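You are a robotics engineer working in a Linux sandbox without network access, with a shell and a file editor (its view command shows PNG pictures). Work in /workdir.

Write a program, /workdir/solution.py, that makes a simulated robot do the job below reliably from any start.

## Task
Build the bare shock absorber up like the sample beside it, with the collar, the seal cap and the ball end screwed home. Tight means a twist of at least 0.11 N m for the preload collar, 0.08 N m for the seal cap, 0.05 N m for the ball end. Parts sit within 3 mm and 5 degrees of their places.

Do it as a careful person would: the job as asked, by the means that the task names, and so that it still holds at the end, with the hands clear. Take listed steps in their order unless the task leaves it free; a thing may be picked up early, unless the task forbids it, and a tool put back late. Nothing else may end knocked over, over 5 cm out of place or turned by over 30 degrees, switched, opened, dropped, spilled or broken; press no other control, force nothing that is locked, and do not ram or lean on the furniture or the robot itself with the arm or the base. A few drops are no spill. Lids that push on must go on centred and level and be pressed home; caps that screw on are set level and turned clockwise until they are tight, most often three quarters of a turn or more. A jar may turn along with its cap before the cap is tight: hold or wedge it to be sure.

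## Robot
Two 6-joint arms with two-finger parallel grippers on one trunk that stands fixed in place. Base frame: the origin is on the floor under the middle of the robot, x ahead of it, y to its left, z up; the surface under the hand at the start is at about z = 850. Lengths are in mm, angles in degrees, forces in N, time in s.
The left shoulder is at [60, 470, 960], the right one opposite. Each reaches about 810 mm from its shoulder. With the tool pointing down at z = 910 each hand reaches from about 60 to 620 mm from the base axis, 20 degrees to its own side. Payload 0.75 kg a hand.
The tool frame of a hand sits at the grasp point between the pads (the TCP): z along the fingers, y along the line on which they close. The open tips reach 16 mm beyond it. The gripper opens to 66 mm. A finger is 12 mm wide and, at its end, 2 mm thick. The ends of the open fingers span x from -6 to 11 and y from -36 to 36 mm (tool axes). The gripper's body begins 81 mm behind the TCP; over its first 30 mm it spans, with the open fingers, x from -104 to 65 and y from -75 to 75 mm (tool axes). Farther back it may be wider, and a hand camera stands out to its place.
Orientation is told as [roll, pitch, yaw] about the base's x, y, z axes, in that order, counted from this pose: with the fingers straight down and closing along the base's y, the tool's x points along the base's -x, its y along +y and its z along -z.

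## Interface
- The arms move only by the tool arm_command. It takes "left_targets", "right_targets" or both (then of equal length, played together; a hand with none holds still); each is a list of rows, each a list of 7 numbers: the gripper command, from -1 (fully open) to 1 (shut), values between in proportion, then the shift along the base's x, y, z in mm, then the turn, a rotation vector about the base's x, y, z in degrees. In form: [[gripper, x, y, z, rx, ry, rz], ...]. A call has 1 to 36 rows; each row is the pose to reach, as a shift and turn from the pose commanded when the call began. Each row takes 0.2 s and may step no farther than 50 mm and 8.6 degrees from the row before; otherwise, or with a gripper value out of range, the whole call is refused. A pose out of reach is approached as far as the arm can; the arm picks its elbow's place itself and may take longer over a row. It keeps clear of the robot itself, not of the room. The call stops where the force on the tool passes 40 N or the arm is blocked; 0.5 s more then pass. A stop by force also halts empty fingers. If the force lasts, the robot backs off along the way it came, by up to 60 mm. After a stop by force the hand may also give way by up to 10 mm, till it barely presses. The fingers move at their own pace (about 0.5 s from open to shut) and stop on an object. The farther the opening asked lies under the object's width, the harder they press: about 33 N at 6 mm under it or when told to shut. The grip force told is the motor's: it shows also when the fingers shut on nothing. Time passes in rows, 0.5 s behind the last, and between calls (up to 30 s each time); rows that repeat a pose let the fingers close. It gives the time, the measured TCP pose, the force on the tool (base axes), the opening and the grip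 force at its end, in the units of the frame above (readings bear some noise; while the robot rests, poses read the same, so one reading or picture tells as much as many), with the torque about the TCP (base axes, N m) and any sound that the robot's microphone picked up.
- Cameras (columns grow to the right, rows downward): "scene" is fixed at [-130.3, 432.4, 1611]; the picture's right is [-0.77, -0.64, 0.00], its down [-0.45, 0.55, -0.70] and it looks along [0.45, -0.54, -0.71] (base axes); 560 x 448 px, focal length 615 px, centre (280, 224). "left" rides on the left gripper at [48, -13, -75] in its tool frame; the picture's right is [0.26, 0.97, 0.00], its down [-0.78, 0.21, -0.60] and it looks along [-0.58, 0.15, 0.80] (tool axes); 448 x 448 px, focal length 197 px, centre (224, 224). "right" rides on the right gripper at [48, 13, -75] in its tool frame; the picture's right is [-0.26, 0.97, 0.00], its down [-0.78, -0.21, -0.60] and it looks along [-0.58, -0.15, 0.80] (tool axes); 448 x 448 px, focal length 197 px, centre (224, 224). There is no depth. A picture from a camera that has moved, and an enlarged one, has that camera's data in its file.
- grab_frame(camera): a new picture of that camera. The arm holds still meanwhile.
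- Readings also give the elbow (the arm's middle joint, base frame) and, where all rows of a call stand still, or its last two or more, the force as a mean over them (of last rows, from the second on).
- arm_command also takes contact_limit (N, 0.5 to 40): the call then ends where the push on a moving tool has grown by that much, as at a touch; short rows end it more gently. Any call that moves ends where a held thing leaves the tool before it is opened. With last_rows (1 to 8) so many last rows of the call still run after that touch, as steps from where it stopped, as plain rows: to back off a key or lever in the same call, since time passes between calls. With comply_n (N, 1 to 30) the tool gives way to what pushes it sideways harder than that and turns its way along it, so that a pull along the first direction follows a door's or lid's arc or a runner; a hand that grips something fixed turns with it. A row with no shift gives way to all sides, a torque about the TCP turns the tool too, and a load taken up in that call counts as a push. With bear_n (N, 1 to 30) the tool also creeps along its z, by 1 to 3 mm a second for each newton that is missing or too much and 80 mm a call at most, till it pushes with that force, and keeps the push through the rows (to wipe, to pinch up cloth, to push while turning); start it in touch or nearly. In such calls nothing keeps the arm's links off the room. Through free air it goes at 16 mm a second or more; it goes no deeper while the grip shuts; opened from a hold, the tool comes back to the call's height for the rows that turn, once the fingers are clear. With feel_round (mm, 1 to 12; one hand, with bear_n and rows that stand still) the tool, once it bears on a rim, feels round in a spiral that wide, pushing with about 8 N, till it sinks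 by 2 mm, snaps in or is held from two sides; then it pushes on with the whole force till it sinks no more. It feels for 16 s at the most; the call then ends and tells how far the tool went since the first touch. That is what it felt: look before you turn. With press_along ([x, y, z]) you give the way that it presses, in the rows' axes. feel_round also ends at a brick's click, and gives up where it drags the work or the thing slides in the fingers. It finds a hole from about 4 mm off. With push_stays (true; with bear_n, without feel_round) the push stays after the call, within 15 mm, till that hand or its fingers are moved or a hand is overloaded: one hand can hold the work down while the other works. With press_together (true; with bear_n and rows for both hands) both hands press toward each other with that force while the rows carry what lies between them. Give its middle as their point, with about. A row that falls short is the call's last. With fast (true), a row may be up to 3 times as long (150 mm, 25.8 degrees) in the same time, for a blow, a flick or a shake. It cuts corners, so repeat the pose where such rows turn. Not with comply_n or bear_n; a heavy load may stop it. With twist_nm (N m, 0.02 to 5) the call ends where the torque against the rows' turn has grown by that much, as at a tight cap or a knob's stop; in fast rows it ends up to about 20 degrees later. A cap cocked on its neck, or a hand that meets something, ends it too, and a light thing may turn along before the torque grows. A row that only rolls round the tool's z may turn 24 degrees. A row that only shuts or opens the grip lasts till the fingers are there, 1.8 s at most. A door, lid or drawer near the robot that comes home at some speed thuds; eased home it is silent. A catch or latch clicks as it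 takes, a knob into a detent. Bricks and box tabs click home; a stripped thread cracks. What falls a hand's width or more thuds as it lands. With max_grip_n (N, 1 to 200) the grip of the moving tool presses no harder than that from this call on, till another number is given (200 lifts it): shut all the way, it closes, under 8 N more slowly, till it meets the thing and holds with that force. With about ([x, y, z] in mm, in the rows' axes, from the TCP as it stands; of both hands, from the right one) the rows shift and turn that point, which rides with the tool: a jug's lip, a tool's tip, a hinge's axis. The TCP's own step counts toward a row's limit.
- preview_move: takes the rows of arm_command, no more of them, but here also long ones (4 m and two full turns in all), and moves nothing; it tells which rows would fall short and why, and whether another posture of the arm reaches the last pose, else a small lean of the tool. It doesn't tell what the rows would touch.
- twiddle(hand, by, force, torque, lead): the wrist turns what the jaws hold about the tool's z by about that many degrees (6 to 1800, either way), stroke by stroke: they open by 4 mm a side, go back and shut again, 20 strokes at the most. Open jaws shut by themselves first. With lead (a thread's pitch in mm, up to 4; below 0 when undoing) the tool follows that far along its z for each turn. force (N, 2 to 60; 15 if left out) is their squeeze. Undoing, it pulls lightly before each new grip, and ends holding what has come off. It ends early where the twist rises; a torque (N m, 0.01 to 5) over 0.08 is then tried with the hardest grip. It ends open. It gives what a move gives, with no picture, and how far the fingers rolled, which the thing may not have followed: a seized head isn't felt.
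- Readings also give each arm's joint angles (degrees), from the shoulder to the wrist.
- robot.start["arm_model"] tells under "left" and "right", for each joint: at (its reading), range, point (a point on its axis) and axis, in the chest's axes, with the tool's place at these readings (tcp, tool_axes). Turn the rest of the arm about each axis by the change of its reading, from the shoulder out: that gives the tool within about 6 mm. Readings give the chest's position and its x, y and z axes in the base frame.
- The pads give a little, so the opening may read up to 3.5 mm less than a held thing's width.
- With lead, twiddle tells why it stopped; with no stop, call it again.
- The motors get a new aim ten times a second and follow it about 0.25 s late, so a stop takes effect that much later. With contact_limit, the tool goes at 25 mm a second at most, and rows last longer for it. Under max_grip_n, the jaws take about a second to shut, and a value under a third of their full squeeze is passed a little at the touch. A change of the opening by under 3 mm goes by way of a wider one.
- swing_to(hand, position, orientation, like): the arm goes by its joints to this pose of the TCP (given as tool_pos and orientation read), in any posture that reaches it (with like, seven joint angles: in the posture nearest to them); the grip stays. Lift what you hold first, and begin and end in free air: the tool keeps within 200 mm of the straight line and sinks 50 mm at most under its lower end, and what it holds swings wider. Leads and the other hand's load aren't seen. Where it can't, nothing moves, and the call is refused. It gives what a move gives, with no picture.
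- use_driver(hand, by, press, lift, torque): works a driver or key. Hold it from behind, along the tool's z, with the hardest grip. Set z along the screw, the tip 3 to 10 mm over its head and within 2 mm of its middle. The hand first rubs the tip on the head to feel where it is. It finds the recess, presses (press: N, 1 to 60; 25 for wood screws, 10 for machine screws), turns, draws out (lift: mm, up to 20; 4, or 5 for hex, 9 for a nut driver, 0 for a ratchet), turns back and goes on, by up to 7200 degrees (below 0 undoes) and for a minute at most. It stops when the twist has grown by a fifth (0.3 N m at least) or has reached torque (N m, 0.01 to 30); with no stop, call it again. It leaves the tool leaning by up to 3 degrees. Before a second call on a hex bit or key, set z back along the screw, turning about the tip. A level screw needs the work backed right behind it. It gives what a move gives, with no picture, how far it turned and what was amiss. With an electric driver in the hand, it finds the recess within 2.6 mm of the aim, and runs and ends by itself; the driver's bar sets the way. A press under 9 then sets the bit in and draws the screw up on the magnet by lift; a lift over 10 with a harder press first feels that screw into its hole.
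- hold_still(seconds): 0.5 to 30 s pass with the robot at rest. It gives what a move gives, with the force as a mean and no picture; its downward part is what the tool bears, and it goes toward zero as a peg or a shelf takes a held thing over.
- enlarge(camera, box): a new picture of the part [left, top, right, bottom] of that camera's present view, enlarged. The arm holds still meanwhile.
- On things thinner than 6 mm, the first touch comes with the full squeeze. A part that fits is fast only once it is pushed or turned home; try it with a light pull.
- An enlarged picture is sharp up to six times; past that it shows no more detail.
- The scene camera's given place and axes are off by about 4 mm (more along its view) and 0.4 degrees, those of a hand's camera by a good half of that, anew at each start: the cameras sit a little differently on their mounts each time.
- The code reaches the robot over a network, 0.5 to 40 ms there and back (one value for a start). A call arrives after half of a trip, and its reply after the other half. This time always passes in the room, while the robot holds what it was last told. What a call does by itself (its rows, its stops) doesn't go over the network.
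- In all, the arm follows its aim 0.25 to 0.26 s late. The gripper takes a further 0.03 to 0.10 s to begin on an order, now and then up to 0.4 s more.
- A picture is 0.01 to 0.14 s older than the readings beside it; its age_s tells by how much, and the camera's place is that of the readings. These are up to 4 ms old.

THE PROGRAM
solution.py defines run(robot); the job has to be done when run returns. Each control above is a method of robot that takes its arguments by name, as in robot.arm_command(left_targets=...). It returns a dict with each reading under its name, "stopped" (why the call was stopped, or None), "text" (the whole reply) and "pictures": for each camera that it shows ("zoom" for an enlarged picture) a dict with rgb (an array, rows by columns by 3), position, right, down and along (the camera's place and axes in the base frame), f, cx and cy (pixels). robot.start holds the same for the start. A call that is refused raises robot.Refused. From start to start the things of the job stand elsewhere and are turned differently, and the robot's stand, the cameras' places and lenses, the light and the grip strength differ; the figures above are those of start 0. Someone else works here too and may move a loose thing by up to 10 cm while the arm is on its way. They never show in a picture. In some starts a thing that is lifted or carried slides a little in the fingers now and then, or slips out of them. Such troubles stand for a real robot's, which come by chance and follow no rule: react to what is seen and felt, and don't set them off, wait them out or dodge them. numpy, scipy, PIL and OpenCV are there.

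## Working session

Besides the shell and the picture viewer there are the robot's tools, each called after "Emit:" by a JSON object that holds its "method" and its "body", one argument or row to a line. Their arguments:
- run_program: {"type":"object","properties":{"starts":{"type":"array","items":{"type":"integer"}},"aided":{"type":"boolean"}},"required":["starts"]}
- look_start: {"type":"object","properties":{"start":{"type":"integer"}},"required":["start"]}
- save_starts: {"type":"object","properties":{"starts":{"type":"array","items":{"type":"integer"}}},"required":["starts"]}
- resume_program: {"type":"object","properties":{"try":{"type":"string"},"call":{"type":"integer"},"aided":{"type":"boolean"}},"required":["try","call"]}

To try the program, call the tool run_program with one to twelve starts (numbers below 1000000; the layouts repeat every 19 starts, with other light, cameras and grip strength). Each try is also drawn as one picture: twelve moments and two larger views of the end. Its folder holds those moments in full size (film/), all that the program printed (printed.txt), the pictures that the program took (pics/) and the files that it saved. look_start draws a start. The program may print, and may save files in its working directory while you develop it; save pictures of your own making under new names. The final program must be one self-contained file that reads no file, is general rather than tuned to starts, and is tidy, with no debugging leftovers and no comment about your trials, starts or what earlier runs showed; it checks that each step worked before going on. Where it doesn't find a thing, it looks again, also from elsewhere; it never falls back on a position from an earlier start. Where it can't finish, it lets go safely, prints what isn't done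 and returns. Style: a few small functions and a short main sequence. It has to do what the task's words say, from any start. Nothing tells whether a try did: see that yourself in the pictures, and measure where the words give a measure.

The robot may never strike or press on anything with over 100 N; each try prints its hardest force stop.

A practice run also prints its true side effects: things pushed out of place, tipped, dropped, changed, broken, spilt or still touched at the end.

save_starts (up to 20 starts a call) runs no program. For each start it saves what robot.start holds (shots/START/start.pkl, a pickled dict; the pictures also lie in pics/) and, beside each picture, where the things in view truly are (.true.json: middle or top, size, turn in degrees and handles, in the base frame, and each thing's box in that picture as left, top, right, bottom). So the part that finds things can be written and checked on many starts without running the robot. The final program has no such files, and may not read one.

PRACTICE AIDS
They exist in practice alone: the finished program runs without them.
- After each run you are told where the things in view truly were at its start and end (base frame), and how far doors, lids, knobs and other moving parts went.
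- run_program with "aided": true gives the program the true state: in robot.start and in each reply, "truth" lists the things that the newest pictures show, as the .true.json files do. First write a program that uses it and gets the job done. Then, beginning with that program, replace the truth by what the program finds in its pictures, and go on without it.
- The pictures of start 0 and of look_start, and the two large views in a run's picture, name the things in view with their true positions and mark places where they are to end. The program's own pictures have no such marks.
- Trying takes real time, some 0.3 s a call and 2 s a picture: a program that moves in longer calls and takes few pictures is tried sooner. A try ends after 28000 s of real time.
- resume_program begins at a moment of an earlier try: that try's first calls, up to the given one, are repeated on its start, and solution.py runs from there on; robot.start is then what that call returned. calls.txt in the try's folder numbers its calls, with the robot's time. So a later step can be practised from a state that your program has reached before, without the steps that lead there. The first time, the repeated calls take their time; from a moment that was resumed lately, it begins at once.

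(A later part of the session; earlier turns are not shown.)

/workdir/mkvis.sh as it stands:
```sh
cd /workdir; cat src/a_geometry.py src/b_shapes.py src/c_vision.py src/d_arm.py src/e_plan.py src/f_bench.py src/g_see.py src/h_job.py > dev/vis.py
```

```bash
cd /workdir; cat src/g_see.py src/h_job.py
```

```text
# ---------------------------------------------------------------- finding the stand and the parts

STAND_BOX = [[-32, -47, 0], [32, -47, 0], [-32, 142, 0], [32, 142, 0], [0, 0, 140], [0, SAMPLE_Y, 150]]


def grid(centre, half_x, half_y, step):
    return centre + np.mgrid[-half_x:half_x:step, -half_y:half_y:step, 0:1].reshape(3, -1).T


def spun(angles):
    return [pose(R=turn(angle * UP)) for angle in angles]


def level(T, z):
    return pose([T[0, 3], T[1, 3], z], uprighting(T[:3, 2]) @ T[:3, :3])


def cameras_on_table(bench):
    """Names one camera after the other that may show the stand, and takes it there."""
    for arm in bench.arms:
        bench.park(arm)
    yield "scene"
    for share in (0.2, 0.6):
        for arm in bench.arms:
            bench.travel(arm, lookout(arm, np.array([340, share * arm.shoulder[1], TABLE]), 280))
            yield arm.side


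def find_stand(bench):
    places = grid(np.array([400, 0, TABLE]), 250, 500, 2.5)
    for name in cameras_on_table(bench):
        pic = bench.robot.grab_frame(camera=name)["pictures"][name]
        camera = camera_pose(pic)
        for _, S in likely_poses(pic, camera, bench.model, spun(range(0, 360, 5)), places, 3.0)[:4]:
            close_up = enlarged(bench.robot, name, apply(inv(camera) @ S, STAND_BOX), 12)
            share, T, _ = locate(close_up, bench.model.shape, [inv(camera) @ S], (5, 5, 2, 0.7, 0.7, 3))
            if share > 0.5:
                bench.stand = level(camera @ T, TABLE)
                return
    raise Trouble("no camera shows the stand")


def sight_stand(bench, arm):
    """Looks at the stand, and corrects the arm's calibration by it."""
    top, pic = pose(SHAFT_TOP * UP), arm.look(apply(bench.stand, STAND_BOX), 12, past_load=True)
    guess = inv(arm.camera()) @ bench.stand @ top
    for doubt in (4, 10, 18, 28)[0 if arm.sightings else 2:]:
        share, T, information = locate(pic, placed(bench.model.shape, inv(top)), [guess], [doubt] * 3 + [doubt / 5] * 3)
        if share > 0.5:
            return arm.calibrate(bench.stand @ top, T, information)
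    raise Trouble(f"the {arm.side} camera does not show the stand")


def prepare(bench, arm):
    """Calibrates an arm before its first use."""
    for y, height, swing in ((50, 250, 0), (0, CARRY_HEIGHT, -50), (60, CARRY_HEIGHT, 60))[len(arm.sightings):]:
        bench.travel(arm, lookout(arm, apply(bench.stand, [-15, y, 0]), height, swing))
        if not arm.sightings:
            arm.find_fingers()
        sight_stand(bench, arm)


def see_part(arm, part, P, doubt, shape=None, spins=(0,), sure=0.5, colour=0.0):
    """The share of its edges, and the pose near P, in which a close look shows the part; else 0 and None."""
    outline = np.vstack([circle(part.radius + 2 * doubt[0], z, 8) for z in (-doubt[2], part.height + doubt[2])])
    pic, camera, shape = arm.look(apply(P, outline[:, :3])), arm.camera(), shape or part.shape
    share, T, _ = locate(pic, shape, [inv(camera) @ P @ spin for spin in spun(spins)], doubt)
    if likeness(pic, shape, T) > sure and colour_share(pic, part, T) >= colour:
        return share, camera @ T
    return 0, None


def recognise(arm, part, P):
    """The pose near P in which the part, and nothing else, is seen from afar; or None."""
    doubt = (2, 2, 0.4, 0.2, 0.2, part.spin_doubt)
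    return see_part(arm, part, P, doubt, spins=part.spins[::2], sure=part.sure, colour=0.44)[1]


def see_below(arm, part, P):
    """Measures, from close by, where the part stands under the hand."""
    share, P = see_part(arm, part, P, (3, 3, 1.5, 0.2, 0.2, part.spin_doubt), spins=part.spins[::2])
    if not share:
        raise Trouble(f"the {part.name} does not show under the hand")
    return level(P, P[2, 3])


def see_held(arm):
    """Measures how the part sits between the fingers."""
    part, P = arm.held, arm.tool() @ arm.grip
    shape = placed(part.shape, arm.spin)
    fits = [see_part(arm, part, P, (1.5, 0.7, 1.5, 2, 2, part.spin_doubt / 4), shape),
            see_part(arm, part, P, (5, 1.5, 7, 15, 22, part.spin_doubt), shape, part.spins)]
    share, P = fits[int(fits[1][0] > fits[0][0] + 0.1)]
    if not share:
        raise Trouble(f"the {part.name} does not show between the fingers")
    grip = inv(arm.tool()) @ P
    slide = inv(arm.grip) @ grip
    spin = pose(R=turn(untwist(slide)[5] * UP))
    arm.grip, arm.spin = grip @ inv(spin), spin @ arm.spin
    if tilt_of(slide) > 6:
        raise Trouble(f"the {part.name} has tilted between the fingers")


def scan(bench, arm, centre, parts):
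    """Looks for these parts on the table round the centre. Notes, and gives, those that it finds."""
    pic, places = arm.look(centre + circle(120, 0, 8)[:, :3]), grid(centre, 170, 170, 1.0)
    x, y, _ = apply(inv(bench.stand), places).T
    places, found = places[(abs(x) > 32) | (abs(y - SAMPLE_Y / 2) > 95)], []
    for part in parts:
        for cost, P in likely_poses(pic, arm.camera(), part, spun(part.spins), places, 2.5)[:2]:
            if cost < 0.6 and (P := recognise(arm, part, P)) is not None:
                bench.loose[part], bench.far = level(P, TABLE), max(bench.far, P[0, 3] + 25)
                found.append(part)
                break
    return found


def search(bench, parts):
    """Looks over the table, from one place after the other, until these parts are found."""
    for _ in TILES:
        missing = [part for part in parts if part not in bench.loose]
        if not missing:
            return
        x, y, swing = next(bench.tiles)
        centre = apply(bench.stand, [x, y, 0])
        arm = bench.nearest_arm(centre)
        prepare(bench, arm)
        bench.travel(arm, lookout(arm, centre, 255, swing))
        scan(bench, arm, centre, missing)


def gap_to_seat(bench, part):
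    """How far over its seat the part sits on the shock, or None if it is not on it."""
    arm = bench.nearest_arm(bench.stand[:3, 3])
    prepare(bench, arm)
    bench.travel(arm, lookout(arm, apply(bench.stand, [-60, 0, 0]), CARRY_HEIGHT))
    arm.set_opening(FULL_WIDTH)
    sight_stand(bench, arm)
    P = raised(bench.stand, part.seat + (1.5 if part.tight else 0))

    def shape(eye):
        return unhidden(part.shape(eye), eye, lambda X: bench.model.solid(X + (P[2, 3] - TABLE) * UP))
    share, seen = see_part(arm, part, P, (0.2, 0.2, 2, 0.5, 0.5, part.spin_doubt), shape, part.spins)
    return seen[2, 3] - TABLE - part.seat if share else None


# ---------------------------------------------------------------- taking parts and putting them on

LEANS = (0, 8, -8, 16, -16, 24, -24, 32, -32)
THREAD = 3.0         # how far a screwed part goes down its thread
SQUEEZE = 21.0       # with which the pads slip at some twice the twist that is needed
STROKE_OPENING = 40.0
WRIST_FRICTION, TWIST_NOISE = 0.09, 0.03   # in the reading of the twist, in N m
LOWEST_GRIP = 37.4   # with a part lower than this, the palm of the upright hand would meet the shaft


def gate_for(part):
    """The height at which the part has to be well aimed on its way down."""
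    return {COLLAR: BODY_TOP + 2.5, SPACER: BODY_TOP + 2.5, SPRING: BUMP.seat + 2.5}.get(part, SHAFT_TOP + 2.5)


def landing(part):
    """The height at which the part comes to rest on the shock before it is screwed."""
    return part.seat + (THREAD if part.tight else 0)


def mounting_yaw(bench, arm, part, grip):
    places = [raised(bench.stand, z) for z in (gate_for(part) + 2, max(part.seat, LOWEST_GRIP))]
    return best_yaw(arm, places, grip, 2 * part.radius + 9, bench.room(part, mounting=True))


def choose_grasp(bench, part):
    """The arm, yaw and grip to take the part with, and whether to mount it from that grasp."""
    options, room, P = [], bench.room(part), pose(bench.loose[part][:3, 3])
    for arm in bench.arms:
        for lean in LEANS:
            grip = grip_for(part, lean)
            cost, yaw = best_yaw(arm, [P], grip, 2 * part.radius + 16, room)
            if cost < np.inf:
                cost += (lean / 8) ** 2 + 3 * (not arm.sightings)
                options += [(cost + mounting_yaw(bench, arm, part, grip)[0], arm, yaw, grip, True),
                            (cost + 14, arm, yaw, grip, False)]
    if not options:
        raise Trouble(f"no hand gets at the {part.name}")
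    return min(options, key=lambda option: option[0])[1:]


def approach(bench, part):
    """Brings a hand over the part, and follows if the part has been moved. Gives the grasp."""
    for swing, back in ((0, 25), (50, 60), (-50, 0), (0, 70), (30, 25)):
        before = {p: P[:3, 3] for p, P in bench.loose.items()}
        arm, yaw, grip, direct = choose_grasp(bench, part)
        prepare(bench, arm)
        bench.travel(arm, lookout(arm, before[part] - [back, 0, 0], 200, swing))
        arm.set_opening(FULL_WIDTH)
        found = scan(bench, arm, before[part], list(before))
        if part in found and all(norm(bench.loose[p][:3, 3] - before[p]) < 12 for p in found):
            return arm, yaw, grip, direct
    del bench.loose[part]
    raise Trouble(f"the {part.name} is no longer where it was")


def take(bench, part):
    arm, yaw, grip, direct = approach(bench, part)
    P, arm.opening = bench.loose[part], 2 * part.radius + 16
    T = holding(pose(P[:3, 3]), yaw, grip)
    bench.travel(arm, T)
    arm.move(within_reach(arm, raised(T, part.height - part.hold + 25)))
    P = see_below(arm, part, P)
    arm.come_down(holding(pose(P[:3, 3]), yaw, grip))
    width = arm.set_opening(0, max_grip_n=200)
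    if not 2 * part.radius - 5 < width < 2 * part.radius + 2:
        arm.set_opening(2 * part.radius + 16)
        raise Trouble(f"the fingers missed the {part.name}")
    aligned = pose(P[:3, 3], turn(yaw * UP))
    arm.held, arm.grip, arm.spin = part, inv(arm.tool()) @ aligned, inv(aligned) @ P
    arm.grip[1, 3] = 0
    del bench.loose[part]
    if not direct:
        put_down(bench, arm, part)


def put_down(bench, arm, part):
    """Sets the held part on a free spot near the stand, from where it is easily taken."""
    options, room = [], bench.room(part)
    builder = min(bench.arms, key=lambda a: norm(a.shoulder - bench.stand[:3, 3]))
    for place in apply(bench.stand, grid(np.array([0, 70, 0]), 90, 240, 45)):
        if (norm(room[0][:, :2] - place[:2], axis=1) - room[0][:, 3]).min() > part.radius + 30:
            cost, yaw = best_yaw(arm, [pose(place)], arm.grip, 2 * part.radius + 12, room)
            again = best_yaw(builder, [pose(place)], grip_for(part, 0), 2 * part.radius + 16, room)[0]
            options.append((cost + 2 * min(again, 20) + norm(place - arm.tool()[:3, 3]) / 100, yaw, place))
    _, yaw, place = min(options, key=lambda option: option[0])
    T = holding(pose(place), yaw, arm.grip)
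    bench.travel(arm, T)
    arm.come_down(raised(T, overhang(arm)))
    arm.set_opening(2 * part.radius + 12)
    arm.held, bench.loose[part] = None, pose(place, turn(yaw * UP)) @ arm.spin


def lower(arm, at, z, within):
    """Lowers the held part to the height z, rocking it if it catches."""
    for push, rock in ((2, 0), (4, 1.5), (6, 2.5)):
        ring = circle(rock, 0, 6)[:, :3] if rock else []
        arm.move(*[pose(shift) @ at(z - push) for shift in ring], at(z - push), pace=2.5, touching=True)
        if (arm.tool() @ arm.grip)[2, 3] - TABLE < z + within:
            return
    raise Trouble(f"the {arm.held.name} does not go down")


def put_on(bench, arm, part):
    """Lowers the held part over the shaft and lets go of it in its place."""
    cost, yaw = mounting_yaw(bench, arm, part, arm.grip)
    if cost == np.inf or abs(arm.grip[1, 2]) > 0.12:   # or it leans so that the shaft would meet a finger
        return put_down(bench, arm, part)

    def at(z):
        return within_reach(arm, holding(raised(bench.stand, z), yaw, arm.grip), arm.grip[:3, 3])
    gate = gate_for(part)
    bench.travel(arm, at(SHAFT_TOP))
    sight_stand(bench, arm)
    see_held(arm)
    arm.move(*[at(z) for z in sorted({SHAFT_TOP + 7.5, gate + 5}, reverse=True)], pace=12)
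    see_held(arm)
    arm.settle(at(gate + 1), 0.55, 2, lever=arm.grip[:3, 3])
    low = max(landing(part) + 0.5 + overhang(arm), LOWEST_GRIP + 12)
    for z in np.linspace(gate, low, int((gate - low) / 13) + 2)[1:]:
        lower(arm, at, z, 2.7 if z < part.seat + 5 else 5)
    arm.set_opening(2 * part.radius + 9)
    arm.held = None


def feel_for_load(arm):
    """Notices when the fingers have lost their part."""
    if arm.held and arm.set_opening(0) < 2:
        arm.held = None


def mount(bench, part):
    """Does whatever comes next for this part, until it is seen on the shock."""
    failures = 0
    for _ in range(24):
        holder = next((arm for arm in bench.arms if arm.held), None)
        try:
            if holder and failures % 4 == 3:
                failures += 1
                put_down(bench, holder, part)
            elif holder:
                put_on(bench, holder, part)
            elif part in bench.loose:
                take(bench, part)
            elif (gap := gap_to_seat(bench, part)) is None:
                search(bench, [part])
                if part not in bench.loose:
                    break
            elif gap < 2.5 or part.tight:
                return
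            else:
                print(f"The {part.name} has caught {gap:.0f} mm over its seat; twisting it down.")
                Strokes(bench, part).stroke(SQUEEZE, 22, 44, 0.05)
        except (Trouble, bench.robot.Refused) as trouble:
            print(f"Trying again: {trouble}.")
            failures += 1
            for arm in bench.arms:
                feel_for_load(arm)
    raise Trouble(f"the {part.name} could not be put on")


# ---------------------------------------------------------------- screwing

def stroke_plan(bench, part):
    """The arm that turns the part with the least lean, that lean, its grip, and the yaws from and to which it can."""
    P, room = raised(bench.stand, landing(part)), bench.room(part, mounting=True)
    for lean in range(0, 30, 3):
        for arm in sorted(bench.arms, key=lambda arm: arm.parked):
            grip, runs = grip_for(part, lean, min(lean / 6, 3)), [[]]
            for yaw in bearing(arm, P[:3, 3]) + np.arange(155, -160, -5):
                if strain(arm, holding(P, yaw, grip), STROKE_OPENING, room, 2.0) < np.inf:
                    runs[-1].append(yaw)
                else:
                    runs.append([])
            longest = max(runs, key=len)
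            if len(longest) > 16:
                return arm, lean, grip, longest[0], longest[-1]
    raise Trouble(f"no hand can turn the {part.name}")


class Strokes:
    """The strokes with which a hand turns a part on the shock. To begin with, the hand comes over the part."""

    def __init__(self, bench, part):
        arm, self.lean, self.grip, self.first, self.last = stroke_plan(bench, part)
        self.bench, self.part, self.arm, self.yaw, self.turned, self.twists = bench, part, arm, self.first, 0, []
        over = raised(self.at(self.first), part.height - part.hold + 7)
        prepare(bench, arm)
        arm.opening = STROKE_OPENING
        bench.travel(arm, over)
        sight_stand(bench, arm)
        arm.move(within_reach(arm, raised(over, 2)), pace=15)
        arm.settle(within_reach(arm, over), 1.5, 2)

    def at(self, yaw):
        z = max(self.part.seat, landing(self.part) - self.turned / 360, LOWEST_GRIP)
        return holding(raised(self.bench.stand, z), yaw, self.grip)

    def turn_hand(self, yaw):
        if self.lean == 0:
            self.arm.roll(yaw - self.yaw)
        else:
            yaws = np.linspace(self.yaw, yaw, int(abs(yaw - self.yaw) / 7) + 2)[1:]
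            self.arm.play([self.arm.angles_for(self.at(yaw)) for yaw in yaws], touching=True)
        self.yaw = yaw

    def stroke(self, force, step, span, limit):
        """Grips, turns by up to span until the twist passes the limit, and lets go. Gives the greatest twist,
        and whether the fingers rolled round the part instead of turning it."""
        arm, end = self.arm, max(self.last, self.first - span)
        if self.yaw != self.first:
            self.turn_hand(self.first)
        arm.settle(self.at(self.first), 1.0, 1.4)
        width = arm.set_opening(0, max_grip_n=force)
        if self.lean == 0:
            arm.press(1.5)
        places, most, rolled = [arm.tips()], 0, False
        while self.yaw > end + 5 and most < limit and not rolled:
            by = min(step, self.yaw - end)
            self.turn_hand(self.yaw - by)
            self.turned += by
            self.twists.append(arm.twist())
            most = max(most, self.twists[-1] - np.median(self.twists + [WRIST_FRICTION] * 5))
            drift = arm.tips() - places[-(24 // step):][0]
            rolled = norm(drift[:2]) > 1.8 or arm.read("width") < width - 1.2
            places.append(arm.tips())
        arm.set_opening(STROKE_OPENING)
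        return most, rolled


def tighten(strokes):
    """Turns until the part has resisted fresh grips. Gives the greatest twist that it took."""
    tight = strokes.part.tight
    felt, sure = tight + TWIST_NOISE, 1.3 * tight + TWIST_NOISE
    while strokes.turned < 2400:
        twist, rolled = strokes.stroke(SQUEEZE, 22, 360, felt)
        squeeze, proof, most = SQUEEZE, 0, 0
        while twist > felt or rolled:
            twist, rolled = strokes.stroke(squeeze, 6, 36, 2 * tight + TWIST_NOISE)
            proof, most = proof + (3 if twist > sure else 1), max(most, twist)
            if proof >= 6 and most > felt:
                return most
            if proof > 12:
                break
            squeeze = squeeze if twist > sure else 200
    raise Trouble(f"the {strokes.part.name} does not get tight")


def screw(bench, part):
    """Screws the part home: until it is felt to be tight and seen to be down."""
    for _ in range(4):
        try:
            twist, gap = tighten(Strokes(bench, part)), gap_to_seat(bench, part)
            if gap is None or gap > 2:
                raise Trouble(f"the {part.name} is not down on its seat")
            return print(f"The {part.name} is screwed home with {twist:.2f} N m.")
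        except (Trouble, bench.robot.Refused) as trouble:
            print(f"Trying again: {trouble}.")
            for arm in bench.arms:
                arm.set_opening(STROKE_OPENING)
            mount(bench, part)
    raise Trouble(f"the {part.name} could not be screwed home")


# ---------------------------------------------------------------- the job

def clear_hands(bench):
    """Sets down what a hand still holds, and takes both hands away."""
    for arm in bench.arms:
        try:
            if arm.held:
                put_down(bench, arm, arm.held)
            bench.park(arm)
        except (Trouble, bench.robot.Refused) as trouble:
            print(f"The {arm.side} hand could not be taken away: {trouble}.")


def run(robot):
    bench = Bench(robot)
    try:
        find_stand(bench)
        search(bench, PARTS)
        for part in PARTS:
            mount(bench, part)
            if part.tight:
                screw(bench, part)
            bench.model.mounted.append(part)
        print("The shock absorber is built.")
    except (Trouble, robot.Refused) as trouble:
        print(f"Stopped: {trouble}. Not done: {', '.join(part.name for part in PARTS[len(bench.model.mounted):])}.")
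    clear_hands(bench)
```

```bash
cd /workdir; cat src/z_dev.py
```

```text
# ======== development hooks
import pickle, time, functools, traceback
np.set_printoptions(precision=2, suppress=True, linewidth=250)
class D: robot=None; bench=None; n=0; clock=0; truth={}; tag=''; fit=None; t0=time.time(); save=True; arm=None
def say(*a):
    with open('log.txt','a') as f: print(f'{D.clock:6.1f}',*a,file=f)
def draw(pic, T, shape):
    im = pic['rgb'].copy()
    for u, v in in_picture(pic, T, shape(inv(T)[:3, 3]))[1]: im[int(v):int(v)+2, int(u)] = (0,255,0)
    return im
class Spy:
    Refused=property(lambda s:s.r.Refused)
    def __init__(s,robot): s.r=robot; s.start=robot.start; s.calls=0; s.note(robot.start)
    def note(s,r):
        D.clock=r.get('clock',D.clock)
        for t in r.get('truth',[]): D.truth[t['name']]=dict(t,at=D.clock)
    def __getattr__(s,name):
        def call(**k):
            r=getattr(s.r,name)(**k); s.note(r); s.calls+=1
            extra=[l for l in r['text'].split('\n') if l.strip() and not l.startswith(('left_','right_','clock','chest','left joints','right joints'))]
            if r.get('stopped') or (extra and name=='arm_command'): say('   call',s.calls,name,'stopped:',r.get('stopped'),extra)
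            return r
        return call
def tr(part):
    t=D.truth.get(part.name)
    return f"true {t['centre']} yaw {t['yaw']} tilt {t['tilt']} age {D.clock-t['at']:.0f}" if t else ''
def state(arm):
    O=D.bench.stand[:3,3] if D.bench.stand is not None else 0
    return f"{arm.side[0]} tips {(arm.tool()@[0,0,TIPS,1])[:3]-O} tilt {180-tilt_of(arm.tool()):.1f} F {arm.read('force').round()} w {arm.read('width')} g {arm.read('grip_force')}"+(f" part {(arm.tool()@arm.grip)[:3,3]-O}" if arm.held else '')
def wrap(name,before=None,after=None,owner=None):
    f=getattr(owner,name) if owner else globals()[name]
    @functools.wraps(f)
    def g(*a,**k):
        if before: before(*a,**k)
        try: r=f(*a,**k)
        except Trouble as e: say('TROUBLE in',name,':',e); raise
        if after: after(r,*a,**k)
        return r
    setattr(owner,name,g) if owner else globals().__setitem__(name,g)
def after_locate(r,pic,shape,guesses,doubt):
    share,T,H=r; D.fit=(pic,T,share); D.n+=1
    say(f' [{D.n}] {D.tag} share {share:.2f} off',untwist(inv(guesses[0])@T),'doubt',np.array(doubt))
    cv2.imwrite(f't{D.n:03d}.jpg',draw(pic,T,shape)[:,:,::-1],[cv2.IMWRITE_JPEG_QUALITY,85])
    if D.save:
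        arm=D.arm; more=dict(side=arm.side,lens=arm.lens(),tool=arm.tool(),width=float(arm.read('width')),grip=arm.grip,spin=arm.spin,held=arm.held and arm.held.name) if arm else {}
        pickle.dump(dict(tag=D.tag,T=T,share=share,guesses=guesses,doubt=doubt,stand=D.bench.stand,mounted=[p.name for p in D.bench.model.mounted],truth=dict(D.truth),pic={k:pic[k] for k in('rgb','position','right','down','along','f','cx','cy')},**more),open(f't{D.n:03d}.pkl','wb'))
wrap('locate',after=after_locate)
wrap('likeness',after=lambda r,*a:setattr(D,'like',r))
def tag(t): D.tag=t
wrap('look',before=lambda arm,*a,**k:setattr(D,'arm',arm),owner=Arm)
wrap('find_fingers',before=lambda arm:tag('fingers'),owner=Arm)
wrap('find_stand',before=lambda b:tag('scene'),after=lambda r,b:say('STAND',untwist(b.stand)))
wrap('sight_stand',before=lambda b,arm:tag('stand'))
wrap('calibrate',after=lambda r,arm,*a:len(arm.sightings)==3 and say('cal',arm.side,arm.calibration),owner=Arm)
wrap('see_below',before=lambda arm,part,P:tag('table '+part.name))
wrap('see_held',before=lambda arm:tag('held '+arm.held.name),after=lambda r,arm:say('    grip',arm.grip[:3,3],arm.grip[:3,2]*57.3,state(arm)))
wrap('see_part',after=lambda r,arm,part,*a,**k:say('    like %.2f'%D.like,'colour %.2f'%colour_share(D.fit[0],part,D.fit[1]),'ok' if r[0] else 'NO',(arm.camera()@D.fit[1])[:3,3],'spin %.0f'%untwist(arm.camera()@D.fit[1])[5],tr(part)))
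wrap('gap_to_seat',before=lambda b,part:say('INSPECT',part.name),after=lambda r,b,part:say('GAP',part.name,r and round(r,1),tr(part)))
_sp=see_part
def see_part(arm,part,P,doubt,shape=None,*a,**k):
    if shape and not arm.held: tag('mounted '+part.name)
    if k.get('colour'): tag('far '+part.name)
    return _sp(arm,part,P,doubt,shape,*a,**k)
def after_likely(r,pic,camera,thing,*a):
    if r: say('   likely',getattr(thing,'name','stand'),[(round(float(c),2),P[:2,3].round().tolist()) for c,P in r[:2]])
wrap('likely_poses',after=after_likely)
wrap('scan',before=lambda b,arm,c,parts:say('SCAN',arm.side,c.round()))
wrap('choose_grasp',after=lambda r,b,part:say('GRASP',part.name,r[0].side,'yaw',r[1],'lean %.0f'%np.degrees(np.arcsin(r[2][0,2])),'direct',r[3]))
wrap('take',before=lambda b,part:say('TAKE',part.name,'call',b.robot.calls))
wrap('put_on',before=lambda b,arm,part:say('PUT ON',part.name,'call',b.robot.calls))
wrap('put_down',before=lambda b,arm,part:say('PUT DOWN',part.name))
wrap('screw',before=lambda b,part:say('SCREW',part.name,'call',b.robot.calls))
wrap('stroke_plan',after=lambda r,b,part:say('STROKES',r[0].side,r[1],np.array(r[3:])))
wrap('set_opening',after=lambda r,arm,o,**k:say('  open %.0f'%o,state(arm)),owner=Arm)
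wrap('move',after=lambda r,arm,*g,**k:k.get('touching') and say('  touch to %.1f'%((g[-1]@arm.grip)[2,3]-TABLE),state(arm)),owner=Arm)
wrap('settle',after=lambda r,arm,goal,*a,**k:say('  settled',apply(goal,k.get('lever',(0,0,TIPS)))-apply(arm.tool(),k.get('lever',(0,0,TIPS)))),owner=Arm)
PLAYS=[]
def before_play(arm,path,touching=False): D.before=arm.angles(); D.cmd=arm.command; D.sag=arm.sag
def after_play(r,arm,path,touching=False):
    PLAYS.append(dict(side=arm.side,before=D.before,cmd0=D.cmd,sag0=D.sag,want=path[-1],prev=path[-2] if len(path)>1 else D.before,n=len(path),cmd=arm.command,q=arm.angles(),touching=touching,settle=D.settle,clock=D.clock,J=arm.forward(arm.angles())[1],held=bool(arm.held)))
D.settle=0; D.count=0
wrap('play',before=before_play,after=after_play,owner=Arm)
def before_settle(*a,**k): D.count+=1; D.settle=D.count
wrap('settle',before=before_settle,after=lambda *a,**k:setattr(D,'settle',0),owner=Arm)
def stroke_log(r,arm):
    s=D.strokes; t=D.truth.get(s.part.name,{})
    say(f'   turned {s.turned:.0f} tw {r:.2f} med {np.median(s.twists+[r]):.2f} lag6 {abs((arm.command-arm.angles())[5]):.1f}',state(arm),t.get('yaw'),t.get('centre'),t.get('tilt'))
wrap('twist',after=stroke_log,owner=Arm)
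wrap('stroke',before=lambda s,*a:setattr(D,'strokes',s),after=lambda r,s,*a:say('  stroke',a[0],'most %.2f'%r[0],'rolled',r[1]),owner=Strokes)
_Bench=Bench
class Bench(_Bench):
    def __init__(s,robot): super().__init__(robot); D.bench=s
_run=run
def run(robot):
    try: _run(Spy(robot))
    except Exception: say(traceback.format_exc()); print(traceback.format_exc()[-600:])
    pickle.dump(PLAYS,open('plays.pkl','wb'))
    say('END',[p.name for p in D.bench.model.mounted],'real %.0f'%(time.time()-D.t0))
```

```bash
cd /workdir; bash mkvis.sh; cp dev/vis.py solution.py; python3 -c "import solution"; awk '{ if (length>m) m=length } END {print m, NR}' solution.py; python3 -m pyflakes solution.py 2>/dev/null; grep -n "open(\|pickle\|truth" solution.py; df -h /workdir | tail -1; du -sh runs
```

```text
124 1265
/dev/vda        252G  7.7G   74G  10% /
6.1G	runs
```

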